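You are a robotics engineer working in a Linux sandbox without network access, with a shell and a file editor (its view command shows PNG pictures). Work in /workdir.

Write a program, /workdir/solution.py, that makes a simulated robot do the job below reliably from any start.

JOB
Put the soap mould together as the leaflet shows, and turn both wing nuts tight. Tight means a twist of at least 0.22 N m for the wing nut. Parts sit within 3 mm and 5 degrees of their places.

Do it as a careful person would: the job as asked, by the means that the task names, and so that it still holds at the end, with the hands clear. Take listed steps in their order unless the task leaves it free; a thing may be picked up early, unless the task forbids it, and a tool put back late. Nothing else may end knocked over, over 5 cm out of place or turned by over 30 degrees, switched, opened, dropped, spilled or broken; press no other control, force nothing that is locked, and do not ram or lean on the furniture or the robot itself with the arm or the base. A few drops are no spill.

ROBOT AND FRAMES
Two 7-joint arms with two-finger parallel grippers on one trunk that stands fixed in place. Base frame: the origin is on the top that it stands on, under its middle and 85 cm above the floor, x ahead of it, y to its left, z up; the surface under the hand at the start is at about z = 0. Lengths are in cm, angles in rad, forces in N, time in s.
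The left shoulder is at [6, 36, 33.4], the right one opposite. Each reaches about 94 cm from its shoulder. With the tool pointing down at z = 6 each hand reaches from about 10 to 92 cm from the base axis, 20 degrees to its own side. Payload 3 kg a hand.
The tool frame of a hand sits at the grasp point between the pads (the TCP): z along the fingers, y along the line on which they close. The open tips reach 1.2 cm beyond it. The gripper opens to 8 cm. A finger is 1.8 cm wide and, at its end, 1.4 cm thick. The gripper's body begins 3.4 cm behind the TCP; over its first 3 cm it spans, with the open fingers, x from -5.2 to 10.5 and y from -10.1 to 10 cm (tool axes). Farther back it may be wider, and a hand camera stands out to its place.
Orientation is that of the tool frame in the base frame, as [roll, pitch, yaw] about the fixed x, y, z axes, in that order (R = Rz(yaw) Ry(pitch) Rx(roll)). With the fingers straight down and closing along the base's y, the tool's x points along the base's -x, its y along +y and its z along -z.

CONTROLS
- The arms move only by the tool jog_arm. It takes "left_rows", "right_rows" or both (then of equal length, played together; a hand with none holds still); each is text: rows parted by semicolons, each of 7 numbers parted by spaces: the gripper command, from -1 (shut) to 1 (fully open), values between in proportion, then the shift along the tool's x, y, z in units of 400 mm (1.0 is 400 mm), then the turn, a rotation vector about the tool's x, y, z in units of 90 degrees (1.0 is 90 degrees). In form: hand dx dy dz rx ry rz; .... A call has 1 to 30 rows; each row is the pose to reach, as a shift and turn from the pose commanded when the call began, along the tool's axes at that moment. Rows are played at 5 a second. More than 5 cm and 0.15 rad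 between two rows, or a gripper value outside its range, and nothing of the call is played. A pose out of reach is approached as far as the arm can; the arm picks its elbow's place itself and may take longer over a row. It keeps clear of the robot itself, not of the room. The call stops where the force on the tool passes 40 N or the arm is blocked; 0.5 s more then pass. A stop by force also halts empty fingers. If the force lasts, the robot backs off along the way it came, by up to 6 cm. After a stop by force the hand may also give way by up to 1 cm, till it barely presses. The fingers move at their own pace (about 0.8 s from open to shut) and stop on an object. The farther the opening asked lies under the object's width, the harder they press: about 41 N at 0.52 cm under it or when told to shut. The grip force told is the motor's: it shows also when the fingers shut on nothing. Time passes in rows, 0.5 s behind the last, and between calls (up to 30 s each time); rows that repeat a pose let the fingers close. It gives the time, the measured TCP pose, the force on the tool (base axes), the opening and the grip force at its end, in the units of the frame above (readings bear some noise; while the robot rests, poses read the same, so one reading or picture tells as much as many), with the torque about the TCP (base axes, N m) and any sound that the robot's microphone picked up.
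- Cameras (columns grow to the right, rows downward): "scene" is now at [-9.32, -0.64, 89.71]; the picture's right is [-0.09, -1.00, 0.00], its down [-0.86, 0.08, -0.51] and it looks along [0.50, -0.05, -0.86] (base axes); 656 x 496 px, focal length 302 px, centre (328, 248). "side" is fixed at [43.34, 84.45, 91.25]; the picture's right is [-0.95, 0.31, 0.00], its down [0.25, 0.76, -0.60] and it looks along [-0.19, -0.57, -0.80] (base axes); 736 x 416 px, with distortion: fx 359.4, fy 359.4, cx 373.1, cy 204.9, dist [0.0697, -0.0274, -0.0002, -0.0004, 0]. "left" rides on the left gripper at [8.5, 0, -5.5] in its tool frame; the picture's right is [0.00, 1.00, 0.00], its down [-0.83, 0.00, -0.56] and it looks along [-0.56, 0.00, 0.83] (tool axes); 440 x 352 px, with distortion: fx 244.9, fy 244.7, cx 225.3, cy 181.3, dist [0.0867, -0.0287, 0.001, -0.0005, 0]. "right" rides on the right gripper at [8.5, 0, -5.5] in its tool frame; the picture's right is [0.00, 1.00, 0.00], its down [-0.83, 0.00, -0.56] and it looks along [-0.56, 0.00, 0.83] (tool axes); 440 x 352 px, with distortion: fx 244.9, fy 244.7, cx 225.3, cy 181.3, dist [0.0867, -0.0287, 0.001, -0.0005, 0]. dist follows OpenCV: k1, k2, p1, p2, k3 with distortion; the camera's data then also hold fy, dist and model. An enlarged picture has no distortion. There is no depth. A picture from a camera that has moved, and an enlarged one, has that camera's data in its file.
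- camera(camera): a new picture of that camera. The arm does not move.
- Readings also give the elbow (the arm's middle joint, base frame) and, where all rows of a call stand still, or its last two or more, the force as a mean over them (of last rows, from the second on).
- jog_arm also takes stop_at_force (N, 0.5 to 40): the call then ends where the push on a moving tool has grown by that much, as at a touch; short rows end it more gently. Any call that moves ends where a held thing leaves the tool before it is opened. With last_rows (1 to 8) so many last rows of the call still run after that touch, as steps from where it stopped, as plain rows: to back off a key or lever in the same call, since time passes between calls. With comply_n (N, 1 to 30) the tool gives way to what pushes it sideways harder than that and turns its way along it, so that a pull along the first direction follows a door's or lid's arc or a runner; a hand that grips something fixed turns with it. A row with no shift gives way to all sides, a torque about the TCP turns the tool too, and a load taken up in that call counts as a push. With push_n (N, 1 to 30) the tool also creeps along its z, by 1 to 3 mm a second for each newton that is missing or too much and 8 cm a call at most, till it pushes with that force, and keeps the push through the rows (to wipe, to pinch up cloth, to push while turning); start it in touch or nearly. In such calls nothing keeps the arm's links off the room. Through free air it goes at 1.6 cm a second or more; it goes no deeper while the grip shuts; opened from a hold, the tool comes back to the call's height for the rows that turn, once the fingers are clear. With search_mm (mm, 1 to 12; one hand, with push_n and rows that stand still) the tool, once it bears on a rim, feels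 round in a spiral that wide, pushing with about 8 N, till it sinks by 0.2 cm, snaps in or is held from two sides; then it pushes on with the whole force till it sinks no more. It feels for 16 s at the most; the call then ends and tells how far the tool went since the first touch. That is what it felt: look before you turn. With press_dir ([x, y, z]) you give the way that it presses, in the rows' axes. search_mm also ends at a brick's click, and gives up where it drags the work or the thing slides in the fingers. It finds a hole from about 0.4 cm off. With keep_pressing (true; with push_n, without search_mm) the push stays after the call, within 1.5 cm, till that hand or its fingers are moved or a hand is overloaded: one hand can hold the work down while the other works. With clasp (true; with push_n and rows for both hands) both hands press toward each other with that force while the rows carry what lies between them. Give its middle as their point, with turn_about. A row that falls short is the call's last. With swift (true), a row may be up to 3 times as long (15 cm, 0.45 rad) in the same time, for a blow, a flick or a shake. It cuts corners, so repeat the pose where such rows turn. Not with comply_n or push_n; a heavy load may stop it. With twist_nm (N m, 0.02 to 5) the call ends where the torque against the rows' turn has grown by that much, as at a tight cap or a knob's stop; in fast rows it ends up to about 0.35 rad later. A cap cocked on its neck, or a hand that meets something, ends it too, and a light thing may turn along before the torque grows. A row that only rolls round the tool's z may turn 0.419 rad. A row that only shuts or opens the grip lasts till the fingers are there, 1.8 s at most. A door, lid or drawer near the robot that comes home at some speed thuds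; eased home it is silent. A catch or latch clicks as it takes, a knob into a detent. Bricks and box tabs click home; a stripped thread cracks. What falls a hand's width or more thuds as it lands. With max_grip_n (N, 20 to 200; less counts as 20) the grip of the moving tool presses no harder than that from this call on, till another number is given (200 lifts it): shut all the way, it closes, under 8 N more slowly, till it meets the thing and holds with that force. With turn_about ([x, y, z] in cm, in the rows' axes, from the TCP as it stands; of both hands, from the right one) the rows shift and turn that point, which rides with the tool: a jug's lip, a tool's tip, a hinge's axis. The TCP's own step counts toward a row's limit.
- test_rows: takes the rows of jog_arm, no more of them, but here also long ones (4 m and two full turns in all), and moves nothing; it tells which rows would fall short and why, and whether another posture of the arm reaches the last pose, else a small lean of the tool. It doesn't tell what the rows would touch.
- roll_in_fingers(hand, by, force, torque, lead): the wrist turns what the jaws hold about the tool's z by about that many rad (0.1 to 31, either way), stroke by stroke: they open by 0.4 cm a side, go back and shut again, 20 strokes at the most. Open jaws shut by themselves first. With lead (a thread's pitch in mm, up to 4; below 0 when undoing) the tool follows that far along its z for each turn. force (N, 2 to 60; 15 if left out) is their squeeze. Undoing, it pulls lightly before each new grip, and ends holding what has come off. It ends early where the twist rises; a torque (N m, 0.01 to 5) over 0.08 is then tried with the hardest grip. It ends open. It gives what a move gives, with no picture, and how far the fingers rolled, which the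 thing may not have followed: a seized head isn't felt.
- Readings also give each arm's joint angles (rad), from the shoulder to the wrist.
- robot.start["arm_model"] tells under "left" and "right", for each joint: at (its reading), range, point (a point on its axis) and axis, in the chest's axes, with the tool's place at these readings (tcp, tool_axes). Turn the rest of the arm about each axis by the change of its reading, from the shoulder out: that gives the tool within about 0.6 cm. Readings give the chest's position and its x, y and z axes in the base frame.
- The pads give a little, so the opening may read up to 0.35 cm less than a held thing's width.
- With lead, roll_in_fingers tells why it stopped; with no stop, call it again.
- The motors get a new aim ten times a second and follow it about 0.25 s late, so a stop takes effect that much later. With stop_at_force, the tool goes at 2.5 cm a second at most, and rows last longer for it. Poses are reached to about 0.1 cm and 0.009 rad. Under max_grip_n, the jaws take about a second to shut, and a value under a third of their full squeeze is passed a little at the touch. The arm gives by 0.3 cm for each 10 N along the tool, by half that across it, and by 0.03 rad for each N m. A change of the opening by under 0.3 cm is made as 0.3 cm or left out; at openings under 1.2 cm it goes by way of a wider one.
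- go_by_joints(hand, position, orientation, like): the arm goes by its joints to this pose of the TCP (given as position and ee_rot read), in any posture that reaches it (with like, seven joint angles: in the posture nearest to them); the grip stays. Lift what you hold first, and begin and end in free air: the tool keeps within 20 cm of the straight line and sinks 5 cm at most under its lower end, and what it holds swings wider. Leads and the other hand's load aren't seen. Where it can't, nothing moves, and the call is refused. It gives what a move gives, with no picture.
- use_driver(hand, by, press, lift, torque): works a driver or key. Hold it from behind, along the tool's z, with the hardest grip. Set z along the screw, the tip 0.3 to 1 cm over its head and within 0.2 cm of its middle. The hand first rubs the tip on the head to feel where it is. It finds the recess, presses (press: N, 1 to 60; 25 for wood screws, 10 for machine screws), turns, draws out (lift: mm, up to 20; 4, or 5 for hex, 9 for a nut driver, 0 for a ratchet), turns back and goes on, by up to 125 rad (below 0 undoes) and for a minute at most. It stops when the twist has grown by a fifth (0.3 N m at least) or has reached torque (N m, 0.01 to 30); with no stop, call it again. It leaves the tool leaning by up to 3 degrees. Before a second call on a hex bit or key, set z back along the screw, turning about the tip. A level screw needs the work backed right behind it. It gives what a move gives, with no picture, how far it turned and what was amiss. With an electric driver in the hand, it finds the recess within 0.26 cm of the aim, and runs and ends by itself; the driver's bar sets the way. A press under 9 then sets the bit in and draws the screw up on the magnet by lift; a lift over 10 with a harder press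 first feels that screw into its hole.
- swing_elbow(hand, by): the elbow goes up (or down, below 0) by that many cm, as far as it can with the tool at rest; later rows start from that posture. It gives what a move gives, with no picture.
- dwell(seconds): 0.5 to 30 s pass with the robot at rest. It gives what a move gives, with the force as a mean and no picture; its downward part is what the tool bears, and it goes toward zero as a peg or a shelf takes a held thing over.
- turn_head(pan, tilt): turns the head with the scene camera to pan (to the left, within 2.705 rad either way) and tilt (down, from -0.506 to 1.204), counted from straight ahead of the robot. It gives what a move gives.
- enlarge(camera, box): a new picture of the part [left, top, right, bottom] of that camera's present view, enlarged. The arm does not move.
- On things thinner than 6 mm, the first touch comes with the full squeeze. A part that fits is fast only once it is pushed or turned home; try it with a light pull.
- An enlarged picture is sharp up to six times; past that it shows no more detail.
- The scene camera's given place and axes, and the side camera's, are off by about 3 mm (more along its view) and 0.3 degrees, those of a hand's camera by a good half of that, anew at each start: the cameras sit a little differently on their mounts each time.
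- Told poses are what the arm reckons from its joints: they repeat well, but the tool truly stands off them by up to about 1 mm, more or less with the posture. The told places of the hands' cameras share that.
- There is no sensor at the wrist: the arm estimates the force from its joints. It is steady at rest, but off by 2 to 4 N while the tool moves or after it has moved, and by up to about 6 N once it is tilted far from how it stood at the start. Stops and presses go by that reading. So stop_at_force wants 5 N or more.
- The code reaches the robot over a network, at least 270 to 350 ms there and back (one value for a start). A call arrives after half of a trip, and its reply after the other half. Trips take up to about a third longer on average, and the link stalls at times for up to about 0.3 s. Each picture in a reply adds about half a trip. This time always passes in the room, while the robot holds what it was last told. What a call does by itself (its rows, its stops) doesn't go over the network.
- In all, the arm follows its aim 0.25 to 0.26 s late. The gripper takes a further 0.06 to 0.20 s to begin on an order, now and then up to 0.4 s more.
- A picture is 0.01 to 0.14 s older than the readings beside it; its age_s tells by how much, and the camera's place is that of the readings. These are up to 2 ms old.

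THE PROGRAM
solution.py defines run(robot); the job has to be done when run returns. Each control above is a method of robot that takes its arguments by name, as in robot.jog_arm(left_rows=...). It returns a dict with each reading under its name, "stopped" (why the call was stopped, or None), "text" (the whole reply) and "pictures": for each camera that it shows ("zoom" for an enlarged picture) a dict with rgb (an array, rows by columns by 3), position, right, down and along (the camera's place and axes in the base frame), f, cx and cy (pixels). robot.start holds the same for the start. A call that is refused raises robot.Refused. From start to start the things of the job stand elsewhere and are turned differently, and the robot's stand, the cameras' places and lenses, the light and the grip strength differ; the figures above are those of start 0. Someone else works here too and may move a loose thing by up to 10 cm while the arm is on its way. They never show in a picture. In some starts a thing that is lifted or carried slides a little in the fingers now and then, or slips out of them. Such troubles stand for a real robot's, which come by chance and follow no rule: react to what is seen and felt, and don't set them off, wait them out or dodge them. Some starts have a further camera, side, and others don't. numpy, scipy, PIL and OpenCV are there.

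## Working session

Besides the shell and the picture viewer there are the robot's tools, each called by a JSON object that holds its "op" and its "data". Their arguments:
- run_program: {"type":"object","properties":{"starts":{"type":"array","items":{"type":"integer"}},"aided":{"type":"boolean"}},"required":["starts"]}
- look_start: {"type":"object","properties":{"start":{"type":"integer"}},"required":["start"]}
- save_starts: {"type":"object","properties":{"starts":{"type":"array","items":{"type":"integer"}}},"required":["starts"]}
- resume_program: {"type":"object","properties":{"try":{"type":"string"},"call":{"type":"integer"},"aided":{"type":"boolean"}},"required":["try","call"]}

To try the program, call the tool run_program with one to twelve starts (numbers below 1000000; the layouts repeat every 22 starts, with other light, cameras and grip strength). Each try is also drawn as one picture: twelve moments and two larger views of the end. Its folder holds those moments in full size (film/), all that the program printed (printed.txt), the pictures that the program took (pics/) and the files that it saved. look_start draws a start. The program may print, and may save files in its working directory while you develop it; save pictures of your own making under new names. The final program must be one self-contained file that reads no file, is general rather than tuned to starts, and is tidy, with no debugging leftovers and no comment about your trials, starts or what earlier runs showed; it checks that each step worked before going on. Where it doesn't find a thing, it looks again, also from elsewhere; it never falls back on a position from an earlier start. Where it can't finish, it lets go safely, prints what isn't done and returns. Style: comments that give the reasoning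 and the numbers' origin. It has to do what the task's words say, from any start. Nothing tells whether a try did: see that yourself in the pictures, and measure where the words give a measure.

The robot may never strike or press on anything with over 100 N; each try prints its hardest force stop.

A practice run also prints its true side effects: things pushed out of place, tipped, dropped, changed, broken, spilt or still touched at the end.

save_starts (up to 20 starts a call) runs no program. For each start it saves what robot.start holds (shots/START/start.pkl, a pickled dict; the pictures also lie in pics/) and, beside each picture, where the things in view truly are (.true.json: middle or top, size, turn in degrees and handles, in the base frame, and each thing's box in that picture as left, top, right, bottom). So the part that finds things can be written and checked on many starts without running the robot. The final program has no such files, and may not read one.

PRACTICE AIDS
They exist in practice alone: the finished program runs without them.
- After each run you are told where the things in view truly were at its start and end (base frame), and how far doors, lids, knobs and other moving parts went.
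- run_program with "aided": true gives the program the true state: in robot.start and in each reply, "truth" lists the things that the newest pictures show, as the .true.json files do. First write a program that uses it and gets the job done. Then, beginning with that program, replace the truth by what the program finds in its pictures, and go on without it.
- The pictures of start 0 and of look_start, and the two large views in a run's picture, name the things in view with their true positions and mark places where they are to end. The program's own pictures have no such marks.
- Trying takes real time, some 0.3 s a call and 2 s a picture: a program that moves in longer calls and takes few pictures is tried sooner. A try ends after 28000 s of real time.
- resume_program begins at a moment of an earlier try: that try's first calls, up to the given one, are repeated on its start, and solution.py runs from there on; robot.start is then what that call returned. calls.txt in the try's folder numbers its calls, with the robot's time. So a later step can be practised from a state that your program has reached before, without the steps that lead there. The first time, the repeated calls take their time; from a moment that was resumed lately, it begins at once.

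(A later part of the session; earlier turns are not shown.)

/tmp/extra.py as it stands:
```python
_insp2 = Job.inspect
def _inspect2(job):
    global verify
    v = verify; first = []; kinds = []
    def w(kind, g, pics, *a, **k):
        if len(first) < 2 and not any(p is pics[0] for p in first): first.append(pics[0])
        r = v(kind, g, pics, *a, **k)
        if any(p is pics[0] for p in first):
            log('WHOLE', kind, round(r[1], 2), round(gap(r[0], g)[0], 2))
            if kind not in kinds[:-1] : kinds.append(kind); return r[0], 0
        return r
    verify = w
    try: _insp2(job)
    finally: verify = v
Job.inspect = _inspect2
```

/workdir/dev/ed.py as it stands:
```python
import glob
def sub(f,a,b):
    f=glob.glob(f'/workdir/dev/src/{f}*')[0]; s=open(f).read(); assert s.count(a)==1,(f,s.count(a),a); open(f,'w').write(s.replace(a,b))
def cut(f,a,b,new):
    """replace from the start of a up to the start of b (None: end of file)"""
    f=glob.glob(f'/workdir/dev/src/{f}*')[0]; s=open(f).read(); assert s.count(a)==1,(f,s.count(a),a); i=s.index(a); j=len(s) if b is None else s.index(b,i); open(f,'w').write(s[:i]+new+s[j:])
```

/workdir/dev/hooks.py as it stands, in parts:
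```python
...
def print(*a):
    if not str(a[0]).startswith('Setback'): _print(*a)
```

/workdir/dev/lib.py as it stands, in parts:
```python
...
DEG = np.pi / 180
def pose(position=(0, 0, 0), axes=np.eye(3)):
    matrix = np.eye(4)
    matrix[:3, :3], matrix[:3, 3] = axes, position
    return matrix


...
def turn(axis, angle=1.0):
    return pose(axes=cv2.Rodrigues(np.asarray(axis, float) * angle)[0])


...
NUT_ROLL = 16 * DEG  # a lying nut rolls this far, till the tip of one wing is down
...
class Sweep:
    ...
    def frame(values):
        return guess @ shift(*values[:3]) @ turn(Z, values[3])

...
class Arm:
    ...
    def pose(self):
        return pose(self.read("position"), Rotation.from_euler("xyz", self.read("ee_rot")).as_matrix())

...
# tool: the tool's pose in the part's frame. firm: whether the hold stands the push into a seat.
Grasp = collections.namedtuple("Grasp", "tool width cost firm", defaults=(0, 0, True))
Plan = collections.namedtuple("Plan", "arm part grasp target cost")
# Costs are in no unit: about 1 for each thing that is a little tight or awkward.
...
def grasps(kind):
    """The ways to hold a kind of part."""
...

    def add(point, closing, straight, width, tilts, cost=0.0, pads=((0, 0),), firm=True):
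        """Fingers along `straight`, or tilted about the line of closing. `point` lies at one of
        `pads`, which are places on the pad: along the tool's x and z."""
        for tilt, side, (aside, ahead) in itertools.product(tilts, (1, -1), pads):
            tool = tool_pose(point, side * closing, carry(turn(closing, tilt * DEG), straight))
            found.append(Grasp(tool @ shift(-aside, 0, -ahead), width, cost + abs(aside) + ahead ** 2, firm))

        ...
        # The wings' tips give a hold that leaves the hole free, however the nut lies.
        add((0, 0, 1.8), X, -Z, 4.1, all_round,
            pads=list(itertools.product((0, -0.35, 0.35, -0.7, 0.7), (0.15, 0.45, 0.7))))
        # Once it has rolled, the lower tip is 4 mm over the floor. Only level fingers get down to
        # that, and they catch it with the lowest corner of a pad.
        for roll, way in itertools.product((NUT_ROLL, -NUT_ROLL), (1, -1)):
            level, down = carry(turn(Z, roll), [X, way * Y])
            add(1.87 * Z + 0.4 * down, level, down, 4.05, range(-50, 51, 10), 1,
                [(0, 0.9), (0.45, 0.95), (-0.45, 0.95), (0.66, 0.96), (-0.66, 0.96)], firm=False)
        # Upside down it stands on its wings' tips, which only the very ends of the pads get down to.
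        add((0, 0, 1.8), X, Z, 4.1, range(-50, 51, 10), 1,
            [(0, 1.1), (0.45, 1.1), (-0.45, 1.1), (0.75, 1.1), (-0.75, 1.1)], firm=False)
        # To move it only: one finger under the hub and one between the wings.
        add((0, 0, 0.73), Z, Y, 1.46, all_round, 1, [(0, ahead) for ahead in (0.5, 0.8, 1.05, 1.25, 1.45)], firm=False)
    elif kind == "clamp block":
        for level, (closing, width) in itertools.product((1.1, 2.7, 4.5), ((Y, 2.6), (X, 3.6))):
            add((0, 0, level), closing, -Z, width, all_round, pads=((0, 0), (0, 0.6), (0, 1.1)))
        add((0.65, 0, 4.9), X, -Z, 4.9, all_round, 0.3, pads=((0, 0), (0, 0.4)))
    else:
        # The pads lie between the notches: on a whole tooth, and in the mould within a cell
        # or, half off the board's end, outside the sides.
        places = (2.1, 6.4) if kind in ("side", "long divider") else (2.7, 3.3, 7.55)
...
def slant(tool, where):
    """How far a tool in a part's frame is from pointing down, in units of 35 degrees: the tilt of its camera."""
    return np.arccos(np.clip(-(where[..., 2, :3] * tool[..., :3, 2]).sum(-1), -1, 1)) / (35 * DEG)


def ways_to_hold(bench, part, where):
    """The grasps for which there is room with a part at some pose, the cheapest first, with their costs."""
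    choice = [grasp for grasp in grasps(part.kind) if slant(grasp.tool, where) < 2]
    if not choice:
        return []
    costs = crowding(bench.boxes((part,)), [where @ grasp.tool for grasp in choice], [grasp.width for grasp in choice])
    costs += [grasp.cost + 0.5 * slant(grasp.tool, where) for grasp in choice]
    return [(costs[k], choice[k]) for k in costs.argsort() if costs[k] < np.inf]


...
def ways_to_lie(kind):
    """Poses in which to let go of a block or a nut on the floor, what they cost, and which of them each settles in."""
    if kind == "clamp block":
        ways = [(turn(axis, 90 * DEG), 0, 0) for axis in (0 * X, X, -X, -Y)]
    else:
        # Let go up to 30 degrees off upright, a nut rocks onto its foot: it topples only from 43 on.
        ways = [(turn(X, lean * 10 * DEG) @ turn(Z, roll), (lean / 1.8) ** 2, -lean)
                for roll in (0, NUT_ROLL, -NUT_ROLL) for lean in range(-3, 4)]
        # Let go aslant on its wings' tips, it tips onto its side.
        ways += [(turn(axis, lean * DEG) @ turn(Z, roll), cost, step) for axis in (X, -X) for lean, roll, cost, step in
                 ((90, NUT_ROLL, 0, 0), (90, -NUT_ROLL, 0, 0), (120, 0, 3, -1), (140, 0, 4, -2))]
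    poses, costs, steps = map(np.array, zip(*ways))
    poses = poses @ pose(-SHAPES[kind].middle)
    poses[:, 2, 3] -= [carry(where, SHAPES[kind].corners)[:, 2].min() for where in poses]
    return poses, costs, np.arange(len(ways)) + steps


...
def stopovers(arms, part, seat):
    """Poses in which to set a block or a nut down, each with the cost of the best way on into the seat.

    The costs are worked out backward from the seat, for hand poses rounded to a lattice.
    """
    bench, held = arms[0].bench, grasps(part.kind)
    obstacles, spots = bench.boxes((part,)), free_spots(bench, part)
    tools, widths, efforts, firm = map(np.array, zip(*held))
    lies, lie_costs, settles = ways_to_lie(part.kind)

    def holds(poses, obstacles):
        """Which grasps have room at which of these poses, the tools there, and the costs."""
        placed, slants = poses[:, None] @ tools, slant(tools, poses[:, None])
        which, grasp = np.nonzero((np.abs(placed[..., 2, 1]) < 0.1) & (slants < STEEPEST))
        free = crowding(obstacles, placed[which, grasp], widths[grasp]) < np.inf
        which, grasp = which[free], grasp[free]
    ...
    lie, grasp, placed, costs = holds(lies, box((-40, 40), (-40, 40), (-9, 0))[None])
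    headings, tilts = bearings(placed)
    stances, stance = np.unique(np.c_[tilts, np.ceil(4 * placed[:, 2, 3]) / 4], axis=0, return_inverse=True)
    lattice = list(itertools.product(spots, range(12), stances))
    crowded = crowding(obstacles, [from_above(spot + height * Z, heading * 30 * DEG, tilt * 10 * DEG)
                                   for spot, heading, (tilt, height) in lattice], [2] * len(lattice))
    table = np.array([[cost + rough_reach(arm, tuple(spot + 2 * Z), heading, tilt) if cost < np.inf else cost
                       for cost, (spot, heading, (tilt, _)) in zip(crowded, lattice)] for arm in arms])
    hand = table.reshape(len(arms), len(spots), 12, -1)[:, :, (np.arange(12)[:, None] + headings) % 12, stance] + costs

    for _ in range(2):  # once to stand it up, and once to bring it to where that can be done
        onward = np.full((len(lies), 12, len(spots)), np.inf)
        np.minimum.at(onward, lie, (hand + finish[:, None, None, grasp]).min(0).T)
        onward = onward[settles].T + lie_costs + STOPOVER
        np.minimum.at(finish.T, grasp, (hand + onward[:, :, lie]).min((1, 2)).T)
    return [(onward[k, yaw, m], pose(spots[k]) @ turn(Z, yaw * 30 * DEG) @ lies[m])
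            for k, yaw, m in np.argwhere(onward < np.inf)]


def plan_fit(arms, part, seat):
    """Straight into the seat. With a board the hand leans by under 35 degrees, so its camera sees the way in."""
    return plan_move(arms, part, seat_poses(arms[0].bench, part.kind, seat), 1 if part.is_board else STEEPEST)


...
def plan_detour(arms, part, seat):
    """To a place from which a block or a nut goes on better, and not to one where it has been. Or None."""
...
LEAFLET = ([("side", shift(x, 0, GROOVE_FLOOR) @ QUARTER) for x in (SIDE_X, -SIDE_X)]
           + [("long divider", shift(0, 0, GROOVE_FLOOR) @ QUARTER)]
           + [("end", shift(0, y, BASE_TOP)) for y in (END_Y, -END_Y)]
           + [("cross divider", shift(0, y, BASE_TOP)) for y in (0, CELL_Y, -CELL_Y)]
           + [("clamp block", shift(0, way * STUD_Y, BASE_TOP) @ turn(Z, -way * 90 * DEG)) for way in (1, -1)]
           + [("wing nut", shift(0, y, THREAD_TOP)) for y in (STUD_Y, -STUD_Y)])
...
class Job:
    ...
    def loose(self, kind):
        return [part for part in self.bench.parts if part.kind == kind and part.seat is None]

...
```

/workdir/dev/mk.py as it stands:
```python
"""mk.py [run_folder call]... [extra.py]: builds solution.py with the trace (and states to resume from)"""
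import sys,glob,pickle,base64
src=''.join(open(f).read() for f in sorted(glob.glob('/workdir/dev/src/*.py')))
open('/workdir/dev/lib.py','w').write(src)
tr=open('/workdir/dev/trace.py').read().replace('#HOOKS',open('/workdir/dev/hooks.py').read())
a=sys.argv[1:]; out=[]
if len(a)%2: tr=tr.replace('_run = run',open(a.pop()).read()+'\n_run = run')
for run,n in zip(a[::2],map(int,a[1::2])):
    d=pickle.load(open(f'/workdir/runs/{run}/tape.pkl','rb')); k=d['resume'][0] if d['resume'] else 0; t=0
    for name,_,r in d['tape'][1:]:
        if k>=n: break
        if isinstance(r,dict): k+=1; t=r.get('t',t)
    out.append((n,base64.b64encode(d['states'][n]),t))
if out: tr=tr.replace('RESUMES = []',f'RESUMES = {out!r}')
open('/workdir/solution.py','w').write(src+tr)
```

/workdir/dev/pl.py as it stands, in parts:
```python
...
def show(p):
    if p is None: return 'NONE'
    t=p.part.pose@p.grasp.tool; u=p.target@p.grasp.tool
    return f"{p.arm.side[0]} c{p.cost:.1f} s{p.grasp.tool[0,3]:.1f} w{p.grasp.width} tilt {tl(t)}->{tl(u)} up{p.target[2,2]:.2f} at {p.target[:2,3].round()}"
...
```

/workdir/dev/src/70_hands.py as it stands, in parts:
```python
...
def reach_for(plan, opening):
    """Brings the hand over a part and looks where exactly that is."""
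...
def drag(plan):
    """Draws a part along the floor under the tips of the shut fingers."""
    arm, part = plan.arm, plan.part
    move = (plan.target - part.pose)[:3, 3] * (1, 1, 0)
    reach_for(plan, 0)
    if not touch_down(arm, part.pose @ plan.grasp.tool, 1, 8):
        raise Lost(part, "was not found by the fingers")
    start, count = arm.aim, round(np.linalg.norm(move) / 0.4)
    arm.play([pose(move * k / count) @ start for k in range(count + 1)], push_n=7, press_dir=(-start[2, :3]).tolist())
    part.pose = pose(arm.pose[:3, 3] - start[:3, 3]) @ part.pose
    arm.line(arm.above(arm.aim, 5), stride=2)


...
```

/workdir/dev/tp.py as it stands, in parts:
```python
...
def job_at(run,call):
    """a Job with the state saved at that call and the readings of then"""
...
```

```bash
cd /workdir && cp -r dev/src dev/src_bak_037
cat > /tmp/edit.py <<'EOF'
from ed import *
sub('60','''Grasp = collections.namedtuple("Grasp", "tool width cost firm", defaults=(0, 0, True))
''','''# under: the side of the part that has to be on the floor as the fingers close, if that matters.
Grasp = collections.namedtuple("Grasp", "tool width cost firm under", defaults=(0, 0, True, 0 * Z))
''')
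sub('60','''pads=((0, 0),), firm=True):''','''pads=((0, 0),), firm=True, under=0 * Z):''')
sub('60','''cost + abs(aside) + ahead ** 2, firm))''','''cost + abs(aside) + ahead ** 2, firm, under))''')
sub('60','''(0.66, 0.96), (-0.66, 0.96)], firm=False)''','''(0.66, 0.96), (-0.66, 0.96)], firm=False, under=down)''')
sub('60','''        # To move it only: one finger under the hub and one between the wings.
''','''        # To move it only: across the hub, or with one finger under the hub and one between the wings.
        add((0, 0, 0.6), Y, -Z, 1.6, all_round, 1, [(0, 0.7), (0, 0.95)], firm=False)
''')
sub('60','''def ways_to_hold(bench, part, where):
    """The grasps for which there is room with a part at some pose, the cheapest first, with their costs."""
    choice = [grasp for grasp in grasps(part.kind) if slant(grasp.tool, where) < 2]
''','''def suits(grasp, where):
    """Whether a part at some pose lies as a grasp needs it to, within 14 degrees."""
    return -where[2, :3] @ grasp.under >= 0.97 * grasp.under @ grasp.under


def ways_to_hold(bench, part, where):
    """The grasps for which there is room with a part at some pose, the cheapest first, with their costs."""
    choice = [grasp for grasp in grasps(part.kind) if suits(grasp, where) and slant(grasp.tool, where) < 2]
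''')
sub('60','''        # Let go aslant on its wings' tips, it tips onto its side.
        ways += [(turn(axis, lean * DEG) @ turn(Z, roll), cost, step) for axis in (X, -X) for lean, roll, cost, step in
                 ((90, NUT_ROLL, 0, 0), (90, -NUT_ROLL, 0, 0), (120, 0, 3, -1), (140, 0, 4, -2))]
''','''        # From up to 116 degrees it falls back onto its side. At 123 it rests on its hub's rim and its wings' tips.
        ways += [(turn(axis, lean * DEG) @ turn(Z, roll), cost, step) for axis in (X, -X) for lean, roll, cost, step in
                 ((90, NUT_ROLL, 0, 0), (90, -NUT_ROLL, 0, 0), (90, 0, 1, -1), (105, 0, 2, -2),
                  (123, 0, 1, 0), (140, 0, 3, -1))]
''')
sub('60','''tools, widths, efforts, firm = map(np.array, zip(*held))''','''tools, widths, efforts, firm, _ = map(np.array, zip(*held))''')
sub('60','''    for _ in range(2):  # once to stand it up, and once to bring it to where that can be done
        onward = np.full((len(lies), 12, len(spots)), np.inf)
        np.minimum.at(onward, lie, (hand + finish[:, None, None, grasp]).min(0).T)
''','''    unsuited = np.where([suits(held[k], lies[m]) for k, m in zip(grasp, lie)], 0, np.inf)

    for _ in range(3):  # to stand it up, to lay it where that can be done, and to tip it if it is upside down
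        onward = np.full((len(lies), 12, len(spots)), np.inf)
        np.minimum.at(onward, lie, (hand + unsuited + finish[:, None, None, grasp]).min(0).T)
''')
sub('60','''stance] + costs

    unsuited''','''stance] + costs
    unsuited''')
sub('70','''    """Draws a part along the floor under the tips of the shut fingers."""
''','''    """Draws a part along the floor under the fingers' tips.

    They grip hardly better than the board does, so they stay 1 cm apart for a round hub to wedge between them.
    """
''')
sub('70','''    reach_for(plan, 0)
''','''    reach_for(plan, 1)
''')
EOF
PYTHONPATH=dev python /tmp/edit.py && python dev/mk.py 037_start89 697 037_start89 352 037_start89 469 && grep -n "STATE" runs/037_start89/log.txt | sed -n '10,24p' | cut -c1-100
cat > /tmp/t1.py <<'EOF'
from tp import *
from pl import show
import time
for call,k in((352,10),(469,10),(482,10),(697,11)):
    job=job_at('037_start89',call); kind,seat=LEAFLET[k]; arms=job.arms
    for part in job.loose(kind):
        t=time.time(); f=plan_fit(arms,part,seat); d=plan_detour(arms,part,seat)
        print(call,(part.middle-job.bench.frame[:3,3]).round(1),part.pose[2,:3].round(2),'fit',show(f),'| via',show(d),f'{time.time()-t:.1f}s',flush=True)
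EOF
cp /tmp/t1.py dev/t1.py; dev/py dev/t1.py
```

```text
459: 241  401.7 fit_next STATE clamp block [  0.   -11.45   2.7 ]
503: 261  431.4 fit_next STATE wing nut [ 0.   11.45  8.7 ]
540: 289  510.5 fit_next STATE wing nut [ 0.   11.45  8.7 ]
563: 304  549.6 fit_next STATE wing nut [ 0.   11.45  8.7 ]
594: 331  617.0 fit_next STATE wing nut [ 0.   11.45  8.7 ]
627: 352  669.6 fit_next STATE wing nut [ 0.   11.45  8.7 ]
656: 372  716.6 fit_next STATE wing nut [ 0.   11.45  8.7 ]
685: 392  766.2 fit_next STATE wing nut [ 0.   11.45  8.7 ]
713: 411  813.8 fit_next STATE wing nut [ 0.   11.45  8.7 ]
741: 430  861.7 fit_next STATE wing nut [ 0.   11.45  8.7 ]
762: 445  902.0 fit_next STATE wing nut [ 0.   11.45  8.7 ]
796: 469  960.0 fit_next STATE wing nut [ 0.   11.45  8.7 ]
814: 482  996.0 fit_next STATE wing nut [ 0.   11.45  8.7 ]
832: 495 1028.7 fit_next STATE wing nut [ 0.   11.45  8.7 ]
850: 508 1065.3 fit_next STATE wing nut [ 0.   11.45  8.7 ]
352 [  6.  -16.2   1.7] [-0.28  0.96  0.  ] fit NONE | via NONE 23.0s
352 [-14.3 -22.8   1.7] [ 0.01  0.83 -0.55] fit NONE | via l c20.2 s0.0 w4.1 tilt -7->-25 up-0.26 at [ 24. -24.] 12.2s
469 [  6.  -16.2   1.7] [-0.28  0.96  0.  ] fit NONE | via NONE 22.4s
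469 [-12.8  21.    2. ] [0. 0. 1.] fit NONE | via r c5.5 s0.0 w1.6 tilt 0->0 up1.00 at [24. 13.] 11.0s
482 [  6.  -16.2   1.7] [-0.28  0.96  0.  ] fit NONE | via NONE 22.6s
482 [-12.8  21.5   2. ] [0. 0. 1.] fit NONE | via NONE 10.3s
697 [  6.  -16.2   1.7] [-0.28  0.96  0.  ] fit NONE | via NONE 23.1s
```

{"op": "resume_program", "data": {"try": "037_start89", "call": 352}}

```text
start 89: the program ran to its end; ended at 2426 s after 814 calls; force stops 2, the hardest at 40 N; side effects: none; picture: runs/038_start89/film.png
truly, at the start (base frame, cm): mould side middle [33.3, 23.8, 3.7], turned 0.0 degrees; mould side middle [33.3, 16.0, 3.7], turned 0.0 degrees; long divider middle [33.3, 19.9, 3.7], turned 0.0 degrees; mould end middle [25.0, -30.9, 3.1], turned -88.0 degrees; mould end middle [35.3, -22.0, 3.4], turned 0.0 degrees; cross divider middle [35.3, -24.9, 3.4], turned 0.0 degrees; cross divider middle [35.3, -27.6, 3.4], turned 0.0 degrees; cross divider middle [35.3, -30.3, 3.4], turned 0.0 degrees; clamp block middle [23.1, 8.1, 3.6], turned -90.0 degrees; clamp block middle [23.6, -9.2, 3.6], turned -35.0 degrees; wing nut middle [42.8, -17.9, 1.7], turned -23.0 degrees; wing nut middle [24.8, -16.6, 1.7], turned 2.0 degrees; sprayer pump handle middle [63.0, 2.0, 24.1], slid to 0.0 (shut 0.0, open 9.0); sprayer trigger button middle [63.0, -3.8, 21.0], slid to -0.0 (shut 0.0, open 0.4); shutter crank middle [70.1, -28.0, 38.4], turned to 0.0 degrees (shut 0.0, open 360.0); grater drum middle [38.0, -43.0, 13.5], turned to 0.0 degrees (shut 0.0, open 360.0)
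truly, at the end (base frame, cm): mould side middle [30.8, -1.9, 4.6], turned 90.0 degrees; mould side middle [42.4, -1.9, 4.6], turned -90.0 degrees; long divider middle [36.6, -1.9, 4.6], turned -90.0 degrees; mould end middle [36.5, -10.7, 4.9], turned 0.0 degrees; mould end middle [36.5, 6.9, 4.9], turned -180.0 degrees; cross divider middle [36.5, -1.9, 4.9], turned 0.0 degrees; cross divider middle [36.5, 2.3, 4.9], turned 0.0 degrees; cross divider middle [36.5, -6.2, 4.9], turned 180.0 degrees; clamp block middle [36.6, -12.7, 5.4], turned -90.0 degrees; clamp block middle [36.6, 8.9, 5.4], turned 90.0 degrees; wing nut middle [42.4, -19.4, 1.7], turned -16.0 degrees; wing nut middle [36.6, 9.6, 9.1], turned -83.0 degrees; water pitcher middle [28.6, 74.0, 8.5], turned -125.0 degrees; detergent pump middle [64.0, 73.0, 22.9], slid to -0.0 (shut 0.0, open 1.3); softener pump middle [64.0, 59.0, 22.9], slid to -0.0 (shut 0.0, open 1.3); grater drum middle [38.0, -43.0, 13.5], turned to 0.0 degrees (shut 0.0, open 360.0)
truly, parts that move: sprayer pump handle slides from 0 (shut) to 90 (open) mm: 0 at the start, 0 to 0 on the way, 0 at the end; sprayer trigger button slides from 0 (shut) to 4 (open) mm: -0 at the start, -0 to -0 on the way, -0 at the end; shutter crank turns from 0 (shut) to 360 (open) degrees: 0 at the start, 0 to 0 on the way, 0 at the end; grater drum turns from 0 (shut) to 360 (open) degrees: 0 at the start, 0 to 0 on the way, 0 at the end; stain spray trigger turns from 0 (shut) to 18 (open) degrees: -0 at the start, -0 to -0 on the way, -0 at the end; soap flaker crank turns from 0 (shut) to 360 (open) degrees: 0 at the start, 0 to 0 on the way, 0 at the end; flake drawer slides from 0 (shut) to 80 (open) mm: 0 at the start, 0 to 0 on the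 way, 0 at the end; detergent pump slides from 0 (shut) to 13 (open) mm: -0 at the start, -0 to -0 on the way, -0 at the end
Not done: the wing nut is not in. Steps left: wing nut.
calls 1163 t 2425.5 cpu 442 MB 396
```

```bash
cd /workdir; W=230 dev/lg 038_start89 300 1200 | head -150
```

```text
 354 0.0 take left nut c20.2 at[0. 1.32 1.67] w4.10 tilt -7->-25 from [-13.49 -22.48 2.27] r[123.4 -0.5 -61.5] to [-12.5 -21.86 2.03] r[ 105. 0. -149.8]
 357 704.4 recover SETBACK the nut is no longer where it was
 362 711.9 recognise -> 0.15 [-17.05 -21.68 4.48] r[ 85.8 -34.1 90.6] 1.0s
 367 721.2 recognise -> 0.16 [-0.03 13.07 9.93] r[ -7. 37.4 169.7] 0.9s
 376 741.0 recognise -> 0.69 [-19.41 -23.41 0.71] r[ 89.5 -16.7 -140.6] 0.9s
 376 741.0 take left nut c15.4 at[0.18 1.03 0.73] w1.46 tilt -6->-6 from [-19.43 -23.41 0.85] r[ 90. -16. -140.7] to [-13.51 -21.9 1.75] r[ 90. -16. 150.2]
 385 772.3 set_down [-13.51 -21.9 1.75] r[ 90. -16. 150.2]
 397 790.5 recognise -> 0.69 [-13.34 -22.21 1.53] r[ 87.7 -15.5 149.6] 0.9s
 397 790.5 take left nut c11.0 at[0.21 0.73 1.98] w4.05 tilt 40->-30 from [-13.31 -22.19 1.75] r[ 90. -16. 149.] to [-12.65 -21. 1.22] r[ 19.3 -5.4 -74.7]
 405 819.2 set_down [-12.65 -21. 1.22] r[ 19.3 -5.4 -74.7]
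 405 819.2 REFUSED go_by_joints it found no way there; nothing moved
 407 824.8 recover SETBACK the left arm was stopped on its way: stopped (left hand): the held thing left the tool; the commanded pose is now the measured one
 413 832.5 recognise -> 0.07 [-13.24 -18.56 2.05] r[-75.2 59.9 -74.5] 0.9s
 418 842.5 recognise -> 0.21 [ 2.07 10.48 11.76] r[159.3 52. -24.3] 1.0s
 427 859.8 recognise -> 0.67 [-13.83 -16.6 1.59] r[88.1 16.2 92.2] 1.1s
 427 859.8 take left nut c12.3 at[-0.18 0.62 1.77] w4.05 tilt -20->50 from [-13.8 -16.6 1.75] r[90. 16. 92.7] to [-12.82 -26.69 1.22] r[ 19.3 5.4 -44.9]
 435 889.9 set_down [-12.82 -26.69 1.22] r[ 19.3 5.4 -44.9]
 436 891.1 REFUSED go_by_joints it found no way there; nothing moved
 437 892.8 REFUSED go_by_joints it found no way there; nothing moved
 449 913.6 recognise -> 0.70 [-12.91 -26.66 0.91] r[ -0.9 0.1 134.5] 1.0s
 449 913.6 take left nut c1.1 at[0. 0. 1.95] w4.10 tilt 0->0 from [-12.91 -26.66 0.95] r[ -0. 0. 134.5] to [ 0. 11.45 8.7 ] r[ 0. 0. 150.]
 470 946.2 tighten STATE nut
 538 1088.4 spin -> 224: roll 31 stopped in row 8 (left hand): the torque grew by the amount asked; the 0.0s
 540 1093.7 spin -> 63: roll 39 stopped in row 15 (left hand): the torque grew by the amount asked; th 0.0s
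 544 1098.2 drag left nut c-6.6 at[-0.63 2.21 1.04] w0.00 tilt 0->0 from [ 6.47 -15.21 1.75] r[ 90. 16. -22.6] to [ 6.49 -21.21 1.75] r[ 90. 16. -22.6]
 557 1131.4 recognise -> 0.06 [ 7.4 -17.84 1.98] r[121.5 -6.1 -39.3] 0.9s
 561 1137.9 recognise -> 0.25 [ 4.54 -12.96 7. ] r[102.6 54.1 -81.8] 0.9s
 570 1153.7 recognise -> 0.76 [ 6.26 -16.17 2.2 ] r[123.5 0.4 -16.6] 0.9s
 570 1153.7 drag left nut c-7.6 at[-0. 2.22 -0.41] w0.00 tilt 0->0 from [ 6.25 -16.16 2.27] r[123. -0. -16.6] to [ 6.27 -22.16 2.27] r[123. -0. -16.6]
 582 1183.2 recognise -> 0.03 [ 4.6 -24.31 3.2 ] r[ 80. -37.6 -84.5] 0.9s
 586 1190.7 recognise -> 0.15 [ -2.61 -14.21 9.87] r[ 58. 80.1 148.4] 0.9s
 595 1206.9 recognise -> 0.76 [ 6.27 -16.21 2.19] r[123.2 0.3 -17. ] 0.9s
 595 1206.9 drag left nut c-7.6 at[ 0. 2.22 -0.41] w0.00 tilt 0->0 from [ 6.26 -16.2 2.27] r[123. -0. -17.] to [ 6.28 -22.2 2.27] r[123. -0. -17.]
 607 1235.9 recognise -> 0.03 [ 4.41 -24.68 2.72] r[ 82.4 -37.4 -86.3] 0.8s
 611 1243.2 recognise -> 0.15 [ -1.62 -12.98 7.28] r[ 47.7 88.7 -132.7] 0.9s
 622 1262.3 recognise -> 0.10 [13.54 -3.8 4.17] r[ 75.2 -21.3 95.4] 0.9s
 626 1269.1 recognise -> 0.71 [ 6.22 -16.24 2.15] r[123.3 0.1 -16.4] 0.9s
 626 1269.1 drag left nut c-7.5 at[ 0. 2.22 -0.41] w0.00 tilt 0->0 from [ 6.22 -16.24 2.27] r[123. -0. -16.4] to [ 6.24 -22.24 2.27] r[123. -0. -16.4]
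 638 1298.3 recognise -> 0.04 [ 2.38 -22.36 1.28] r[77.3 7.1 72. ] 0.9s
 642 1304.8 recognise -> 0.25 [ 4.61 -12.96 6.97] r[ 97.7 52.9 -84.6] 0.8s
 651 1320.0 recognise -> 0.75 [ 6.23 -16.23 2.2 ] r[123.3 0.1 -16.2] 0.9s
 651 1320.0 drag left nut c-7.5 at[-0. 2.22 -0.41] w0.00 tilt 0->0 from [ 6.22 -16.22 2.27] r[123. -0. -16.2] to [ 6.24 -22.22 2.27] r[123. -0. -16.2]
 663 1349.5 recognise -> 0.10 [ 2.55 -24.81 1.54] r[106.5 27.5 98.2] 1.0s
 667 1356.4 recognise -> 0.11 [ -1.82 -14.52 7.46] r[-55.1 -68. -35.5] 1.0s
 677 1373.6 recognise -> 0.13 [14.9 -2.89 0.24] r[-4.3 0.8 90. ] 0.9s
 682 1381.0 recognise -> 0.75 [ 6.29 -16.22 2.24] r[123.2 0.2 -16. ] 1.0s
 682 1381.0 drag left nut c-7.6 at[ 0. 2.22 -0.41] w0.00 tilt 0->0 from [ 6.28 -16.21 2.27] r[123. -0. -16.] to [ 6.3 -22.21 2.27] r[123. -0. -16.]
 694 1410.5 recognise -> 0.10 [ 2.44 -24.61 1.26] r[106.1 27.7 97.6] 1.0s
 698 1418.1 recognise -> 0.15 [ -2.61 -14.21 9.87] r[ 58.8 80.2 149.3] 0.9s
 707 1433.5 recognise -> 0.79 [ 6.24 -16.19 2.13] r[122.6 -0.9 -16.3] 0.9s
 707 1433.5 drag left nut c-7.6 at[ 0. 2.22 -0.41] w0.00 tilt 0->0 from [ 6.25 -16.2 2.27] r[123. -0. -16.3] to [ 6.27 -22.2 2.27] r[123. -0. -16.3]
 719 1464.7 recognise -> 0.09 [ 2.48 -24.71 1.37] r[106.3 27.6 98. ] 0.8s
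 723 1472.1 recognise -> 0.16 [ -2.63 -14.18 9.75] r[ 58.2 80.3 148.6] 0.9s
 732 1488.4 recognise -> 0.76 [ 6.22 -16.33 2.2 ] r[123.4 0.2 -17. ] 1.1s
 732 1488.4 drag left nut c-7.5 at[-0. 2.22 -0.41] w0.00 tilt 0->0 from [ 6.21 -16.32 2.27] r[123. -0. -17.] to [ 6.23 -22.32 2.27] r[123. -0. -17.]
 744 1516.5 recognise -> 0.03 [ 2.96 -24.88 1.23] r[ 52.7 16.3 130.1] 0.9s
 748 1524.2 recognise -> 0.11 [ -1.92 -12.6 7.21] r[118.3 -65.7 -27.1] 0.9s
 758 1543.3 recognise -> 0.05 [14.66 -2.69 1.38] r[ 85.9 -19.3 91.2] 0.9s
 762 1550.0 recognise -> 0.13 [10.11 -4.18 8.1 ] r[171.8 -11.1 -88.4] 1.0s
 767 1557.5 recognise -> 0.76 [ 6.25 -16.26 2.16] r[122.6 -0.4 -16.3] 1.0s
 767 1557.5 drag left nut c-7.6 at[ 0. 2.22 -0.41] w0.00 tilt 0->0 from [ 6.26 -16.27 2.27] r[123. -0. -16.3] to [ 6.27 -22.27 2.27] r[123. -0. -16.3]
 779 1591.5 recognise -> 0.02 [ 8.55 -25.18 1.74] r[ 85.7 -22.6 110.8] 0.9s
 783 1599.4 recognise -> 0.20 [ 0.5 -12.88 10.41] r[ 2.7 70.2 -176.6] 0.9s
 792 1616.6 recognise -> 0.76 [ 6.19 -16.34 2.18] r[123.2 0.1 -16.8] 1.1s
 792 1616.6 drag left nut c-7.4 at[-0. 2.22 -0.41] w0.00 tilt 0->0 from [ 6.18 -16.34 2.27] r[123. -0. -16.8] to [ 6.2 -22.34 2.27] r[123. -0. -16.8]
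 804 1646.5 recognise -> 0.06 [ 2.63 -24.59 2.85] r[105.3 23.5 93.4] 0.9s
 808 1654.0 recognise -> 0.16 [ -2.62 -14.21 9.81] r[ 58. 80.1 148.2] 0.9s
 817 1670.4 recognise -> 0.74 [ 6.16 -16.4 2.18] r[123.2 0.3 -16.6] 1.0s
 817 1670.4 drag left nut c-7.4 at[-0. 2.22 -0.41] w0.00 tilt 0->0 from [ 6.16 -16.39 2.27] r[123. -0. -16.6] to [ 6.18 -22.39 2.27] r[123. -0. -16.6]
 829 1698.6 recognise -> 0.03 [ 2.93 -24.75 0.86] r[ 40.1 9.1 129.8] 0.9s
 833 1706.5 recognise -> 0.12 [ -1.98 -12.62 7.1 ] r[117.8 -65.7 -26.5] 0.9s
 842 1724.8 recognise -> 0.12 [ 9.21 -3.16 1.83] r[ 33.8 45. -64.5] 0.9s
 847 1732.3 recognise -> 0.75 [ 6.21 -16.34 2.18] r[122.5 -0.8 -16.6] 0.9s
 847 1732.3 drag left nut c-7.5 at[ 0. 2.22 -0.41] w0.00 tilt 0->0 from [ 6.22 -16.35 2.27] r[123. -0. -16.6] to [ 6.24 -22.35 2.27] r[123. -0. -16.6]
 859 1762.6 recognise -> 0.03 [ 3.75 -24.88 1.51] r[ 91.5 47.8 -147.3] 1.0s
 863 1770.5 recognise -> 0.12 [ -1.93 -12.58 7.16] r[117. -65.7 -26. ] 1.0s
 872 1790.1 recognise -> 0.76 [ 6.13 -16.4 2.19] r[123.3 0.4 -17. ] 1.1s
 872 1790.1 drag left nut c-7.3 at[ 0. 2.22 -0.41] w0.00 tilt 0->0 from [ 6.13 -16.39 2.27] r[123. -0. -17.] to [ 6.14 -22.39 2.27] r[123. -0. -17.]
 884 1819.2 recognise -> 0.05 [ 3.02 -23.22 3.47] r[-160.2 -42.3 -27.9] 1.0s
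 888 1826.4 recognise -> 0.09 [ -2.34 -14.41 9.52] r[-168.1 -64.3 75. ] 1.0s
 897 1844.5 recognise -> 0.76 [ 6.12 -16.44 2.19] r[123.5 0.3 -17.2] 0.9s
 897 1844.5 drag left nut c-7.3 at[-0. 2.22 -0.41] w0.00 tilt 0->0 from [ 6.12 -16.43 2.27] r[123. -0. -17.2] to [ 6.14 -22.43 2.27] r[123. -0. -17.2]
 909 1873.5 recognise -> 0.10 [ 3.97 -23.99 2.11] r[-64.9 -28.8 76.7] 1.0s
 913 1881.1 recognise -> 0.13 [ -2.65 -14.1 9.45] r[ 53.4 82.5 142.3] 0.9s
 922 1896.7 recognise -> 0.79 [ 6.11 -16.39 2.19] r[123. -0.6 -17. ] 1.0s
 922 1896.7 drag left nut c-7.3 at[ 0. 2.22 -0.41] w0.00 tilt 0->0 from [ 6.12 -16.39 2.27] r[123. -0. -17.] to [ 6.14 -22.39 2.27] r[123. -0. -17.]
 934 1926.8 recognise -> 0.04 [ 3.08 -24.38 2.78] r[122.2 1.6 142.3] 1.0s
 938 1933.9 recognise -> 0.11 [ -2.21 -14.43 9.65] r[ 137.9 56.3 -127.4] 0.9s
 947 1952.4 recognise -> 0.76 [ 6.09 -16.47 2.22] r[123.8 0.3 -17. ] 1.0s
 947 1952.4 drag left nut c-7.2 at[ 0. 2.22 -0.41] w0.00 tilt 0->0 from [ 6.09 -16.45 2.27] r[123. -0. -17.] to [ 6.11 -22.45 2.27] r[123. -0. -17.]
 959 1980.6 recognise -> 0.10 [ 2.63 -23.71 3.15] r[141.8 32.4 121.6] 0.9s
 963 1988.4 recognise -> 0.11 [ -1.96 -12.59 7.18] r[117.6 -65.4 -26.3] 0.9s
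 972 2007.5 recognise -> 0.76 [ 6.07 -16.52 2.13] r[123.1 0.6 -17.3] 1.0s
 972 2007.5 drag left nut c-7.2 at[ 0. 2.22 -0.41] w0.00 tilt 0->0 from [ 6.06 -16.51 2.27] r[123. -0. -17.3] to [ 6.08 -22.51 2.27] r[123. -0. -17.3]
 984 2035.8 recognise -> 0.09 [ 2.71 -23.91 3.18] r[149.9 56. 153. ] 0.9s
 988 2042.9 recognise -> 0.10 [ -2.39 -14.15 6.36] r[ 75.8 36.9 175.4] 0.9s
 997 2061.1 recognise -> 0.76 [ 6.05 -16.5 2.22] r[123.7 -0.1 -16.6] 1.0s
 997 2061.1 drag left nut c-7.2 at[ 0. 2.22 -0.41] w0.00 tilt 0->0 from [ 6.06 -16.49 2.27] r[123. -0. -16.6] to [ 6.08 -22.49 2.27] r[123. -0. -16.6]
1009 2089.2 recognise -> 0.08 [ 2.66 -23.89 3.16] r[140. 45.9 135.7] 0.9s
1013 2097.0 recognise -> 0.12 [ -1.99 -12.62 7.12] r[116.6 -64.6 -25.6] 0.9s
1022 2115.7 recognise -> 0.76 [ 6.02 -16.55 2.16] r[123.1 0.5 -17.5] 0.9s
1022 2115.7 drag left nut c-7.1 at[ 0. 2.22 -0.41] w0.00 tilt 0->0 from [ 6.01 -16.54 2.27] r[123. -0. -17.5] to [ 6.03 -22.54 2.27] r[123. -0. -17.5]
1034 2143.7 recognise -> 0.11 [ 2.65 -23.48 3.13] r[141.4 29.8 120.9] 0.8s
1038 2150.6 recognise -> 0.11 [ -1.86 -12.57 8.99] r[ 90.7 -36.6 -30.9] 0.9s
1047 2168.6 recognise -> 0.76 [ 6.03 -16.57 2.14] r[123. 0.5 -17.6] 1.0s
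1047 2168.6 drag left nut c-7.1 at[-0. 2.22 -0.41] w0.00 tilt 0->0 from [ 6.01 -16.57 2.27] r[123. -0. -17.6] to [ 6.03 -22.57 2.27] r[123. -0. -17.6]
1059 2195.8 recognise -> 0.08 [ 2.61 -23.97 3.06] r[129.3 45.1 132. ] 0.9s
1063 2203.6 recognise -> 0.12 [ -1.7 -13.87 5.01] r[ 9.7 -40.8 -8. ] 0.9s
1072 2222.6 recognise -> 0.75 [ 5.96 -16.67 2.2 ] r[123.5 0.6 -17.4] 1.1s
1072 2222.6 drag left nut c-7.0 at[ 0. 2.22 -0.41] w0.00 tilt 0->0 from [ 5.95 -16.66 2.27] r[123. -0. -17.4] to [ 5.96 -22.66 2.27] r[123. -0. -17.4]
1084 2251.1 recognise -> 0.10 [ 2.62 -23.9 3.13] r[143. 31.1 123.8] 0.9s
1088 2258.9 recognise -> 0.12 [ -1.93 -12.6 7.16] r[117.6 -65.6 -26.2] 0.9s
1097 2277.7 recognise -> 0.69 [ 5.77 -16.02 1.49] r[ 87.2 -16.4 -10.6] 0.8s
1097 2277.7 drag left nut c-6.2 at[0.62 2.16 1.04] w0.00 tilt 0->0 from [ 5.76 -16.06 1.75] r[ 90. -16. -11.3] to [ 5.78 -22.06 1.75] r[ 90. -16. -11.3]
1109 2306.7 recognise -> 0.06 [ 2.28 -24.49 1.38] r[110.6 -5.1 106.4] 1.0s
1113 2314.2 recognise -> 0.10 [ 1.62 -10.29 13.1 ] r[119.2 14.8 26.5] 1.0s
1122 2330.8 recognise -> 0.76 [ 5.9 -16.67 2.19] r[123.4 0.4 -16.4] 1.1s
1122 2330.8 drag left nut c-6.9 at[ 0. 2.22 -0.41] w0.00 tilt 0->0 from [ 5.89 -16.66 2.27] r[123. -0. -16.4] to [ 5.91 -22.66 2.27] r[123. -0. -16.4]
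1134 2359.2 recognise -> 0.12 [ 2.58 -23.93 3.07] r[149.7 37.3 138.1] 0.9s
1138 2367.0 recognise -> 0.12 [ -2. -12.62 7.09] r[117.3 -65.3 -26.4] 1.0s
1147 2387.3 recognise -> 0.73 [ 5.92 -16.71 2.09] r[122. -0.7 -16. ] 1.1s
1147 2387.3 drag left nut c-7.0 at[ 0. 2.22 -0.41] w0.00 tilt 0->0 from [ 5.93 -16.73 2.27] r[123. -0. -16.] to [ 5.95 -22.73 2.27] r[123. -0. -16.]
1159 2415.4 recognise -> 0.13 [ 2.6 -23.84 3.07] r[149.1 37.3 135.9] 0.8s
```

```bash
cd /workdir && grep -E "^ *(55[0-4]|57[6-9]|60[1-4]) " runs/038_start89/log.txt | cut -c1-220; grep -n "push_n" runs/038_start89/log.txt | cut -c1-120 | tail -24; grep -E "stopped" runs/038_start89/log.txt | grep -v -E "TOUCH|torque" | cut -c1-260
```

```text
 550 1116.6     . jog l [ 42.94 -17.85   4.54] F [ 0.8 -0.7  0. ] M [ 0.16  0.15 -0.04] w 0.91 {'stop_at_force': 8}  
 551 1120.2     . jog l [ 42.93 -17.95   3.69] F [1.7 0.3 1.5] M [-0.02  0.24 -0.07] w 0.91 {'stop_at_force': 8} stopped in row 14 (left hand): TOUCH; the  
 552 1124.2     . jog l [ 42.93 -23.82   2.13] F [0.6 6.1 7.5] M [ 0.04  0.23 -0.08] w 0.91 {'push_n': 7, 'press_dir': [-0.0, 0.0, 1.0]}  
 553 1125.8     . jog l [ 42.93 -23.9    6.9 ] F [0.2 0.  1.5] M [ 0.13  0.08 -0.01] w 0.91   
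 554 1127.0   . go_ l [ 43.   -23.57  10.89] F [1.5 0.6 0.4] M [-0.2   0.32 -0.16] w 0.91   
 576 1172.4     . jog l [ 42.77 -18.75   3.99] F [1.5 0.5 1.8] M [0.01 0.07 0.09] w 0.91 {'stop_at_force': 8} stopped in row 15 (left hand): TOUCH; the  
 577 1176.4     . jog l [ 42.79 -24.68   2.15] F [0.9 5.5 6.3] M [-0.09  0.3  -0.12] w 0.91 {'push_n': 7, 'press_dir': [-0.0, -0.0, 1.0]}  
 578 1178.0     . jog l [ 42.77 -24.79   7.  ] F [ 0.  -0.6  1.3] M [ 0.14  0.27 -0.13] w 0.91   
 579 1179.2   . go_ l [ 42.76 -24.38  10.6 ] F [1.3 0.1 0.5] M [-0.29  0.33 -0.25] w 0.91   
 601 1225.1     . jog l [ 42.78 -18.91   4.02] F [ 1.2 -0.7  3. ] M [ 0.18  0.31 -0.15] w 0.91 {'stop_at_force': 8} stopped in row 16 (left hand): TOUCH; the  
 602 1229.1     . jog l [ 42.75 -24.73   2.13] F [1.6 4.8 5.5] M [-0.07  0.37 -0.1 ] w 0.91 {'push_n': 7, 'press_dir': [0.0, 0.0, 1.0]}  
 603 1230.8     . jog l [ 42.68 -24.76   6.9 ] F [0.  0.2 0.7] M [-0.03  0.22  0.08] w 0.91   
 604 1232.0   . go_ l [ 42.75 -24.51  10.49] F [-0.1  0.3  0.4] M [-0.17  0.17 -0.24] w 0.91   
286: 552 1124.2     . jog l [ 42.93 -23.82   2.13] F [0.6 6.1 7.5] M [ 0.04  0.23 -0.08] w 0.91 {'push_n': 7, 'press_dir
313: 577 1176.4     . jog l [ 42.79 -24.68   2.15] F [0.9 5.5 6.3] M [-0.09  0.3  -0.12] w 0.91 {'push_n': 7, 'press_dir
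340: 602 1229.1     . jog l [ 42.75 -24.73   2.13] F [1.6 4.8 5.5] M [-0.07  0.37 -0.1 ] w 0.91 {'push_n': 7, 'press_dir
373: 633 1291.1     . jog l [ 42.78 -24.06   2.12] F [0.4 2.1 1.5] M [0.02 0.22 0.05] w 0.91 {'push_n': 7, 'press_dir': 
400: 658 1342.8     . jog l [ 42.88 -24.83   2.14] F [0.6 6.2 7.9] M [ 0.07  0.29 -0.16] w 0.91 {'push_n': 7, 'press_dir
433: 689 1403.8     . jog l [ 42.76 -24.72   2.13] F [0.  5.8 6.3] M [ 0.04  0.23 -0.11] w 0.91 {'push_n': 7, 'press_dir
460: 714 1458.0     . jog l [ 42.8  -24.7    2.14] F [1.5 5.4 8.3] M [ 0.3   0.46 -0.16] w 0.91 {'push_n': 7, 'press_dir
487: 739 1511.3     . jog l [ 42.65 -24.91   2.15] F [0.5 5.5 6.9] M [ 0.04  0.24 -0.13] w 0.91 {'push_n': 7, 'press_dir
524: 774 1583.6     . jog l [ 43.04 -24.91   2.14] F [0.2 5.4 7. ] M [ 0.19  0.27 -0.03] w 0.91 {'push_n': 7, 'press_dir
551: 799 1639.8     . jog l [ 42.7  -24.88   2.15] F [0.5 6.3 9. ] M [ 0.16  0.41 -0.21] w 0.91 {'push_n': 7, 'press_dir
578: 824 1693.5     . jog l [ 42.61 -24.91   2.14] F [-0.4  6.9  7.3] M [-0.15  0.11 -0.18] w 0.91 {'push_n': 7, 'press_
610: 854 1757.5     . jog l [ 42.73 -25.01   2.13] F [0.3 4.7 5.8] M [-0.01  0.15  0.15] w 0.91 {'push_n': 7, 'press_dir
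637: 879 1814.1     . jog l [ 42.68 -24.95   2.15] F [-0.1  3.7  4.4] M [ 0.1   0.21 -0.23] w 0.91 {'push_n': 7, 'press_
664: 904 1866.8     . jog l [ 42.63 -24.64   2.15] F [-0.7  1.   1.9] M [ 0.11  0.22 -0.07] w 0.91 {'push_n': 7, 'press_
691: 929 1921.6     . jog l [ 42.77 -24.98   2.12] F [1.1 8.  8. ] M [ 0.24  0.39 -0.4 ] w 0.91 {'push_n': 7, 'press_dir
718: 954 1975.3     . jog l [ 42.56 -25.     2.15] F [0.1 3.1 5.5] M [ 0.02  0.34 -0.08] w 0.91 {'push_n': 7, 'press_dir
745: 979 2030.6     . jog l [ 42.71 -25.05   2.14] F [0.5 5.6 5.9] M [0.12 0.31 0.02] w 0.91 {'push_n': 7, 'press_dir': 
772:1004 2084.1     . jog l [ 42.6  -25.13   2.14] F [0.5 5.7 6.5] M [-0.13  0.38 -0.03] w 0.91 {'push_n': 7, 'press_dir
799:1029 2138.5     . jog l [ 42.54 -24.98   2.13] F [0.5 6.5 6.8] M [-0.13  0.25 -0.15] w 0.91 {'push_n': 7, 'press_dir
826:1054 2190.6     . jog l [ 42.49 -25.04   2.17] F [-0.9  6.9  6.4] M [ 0.    0.39 -0.32] w 0.91 {'push_n': 7, 'press_
853:1079 2245.9     . jog l [ 42.4  -25.28   2.14] F [0.4 5.  7.4] M [ 0.08  0.2  -0.12] w 0.91 {'push_n': 7, 'press_dir
880:1104 2299.9     . jog l [ 42.37 -24.74   2.16] F [-0.4  4.7  6.5] M [ 0.05  0.09 -0.25] w 0.91 {'push_n': 7, 'press_
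907:1129 2354.1     . jog l [ 42.35 -25.16   2.15] F [1.1 4.9 5.9] M [-0.08  0.2  -0.24] w 0.91 {'push_n': 7, 'press_dir
934:1154 2410.3     . jog l [ 42.37 -25.33   2.16] F [-0.1 -0.2  2.6] M [ 0.06  0.32 -0.12] w 0.91 {'push_n': 7, 'press_
 407  824.8     . go_ l [ 22.98 -24.46  12.75] F [ 1.  -0.6 -0.2] M [0.01 0.14 0.  ] w 0.0  stopped (left hand): the held thing left the tool; the commanded pose is now the measured  
 407  824.8 recover SETBACK the left arm was stopped on its way: stopped (left hand): the held thing left the tool; the commanded pose is now the measured one
 541 1094.7   . jog l [36.62  9.78 10.12] F [0.4 0.1 0.5] M [ 0.05  0.22 -0.22] w 2.2  stopped in row 2 (left hand): the held thing left the tool; the commanded pose is now the  
 541 1094.7   spin -> -29: roll 18 stopped in row 2 (left hand): the held thing left the tool; the comman 0.0s
 633 1291.1     . jog l [ 42.78 -24.06   2.12] F [0.4 2.1 1.5] M [0.02 0.22 0.05] w 0.91 {'push_n': 7, 'press_dir': [-0.0, -0.0, 1.0]} stopped in row 16 (left hand): the force on the tool passed its limit at 40 N (the reading 
 904 1866.8     . jog l [ 42.63 -24.64   2.15] F [-0.7  1.   1.9] M [ 0.11  0.22 -0.07] w 0.91 {'push_n': 7, 'press_dir': [0.0, -0.0, 1.0]} stopped in row 16 (left hand): the force on the tool passed its limit at 40 N (the reading 
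```

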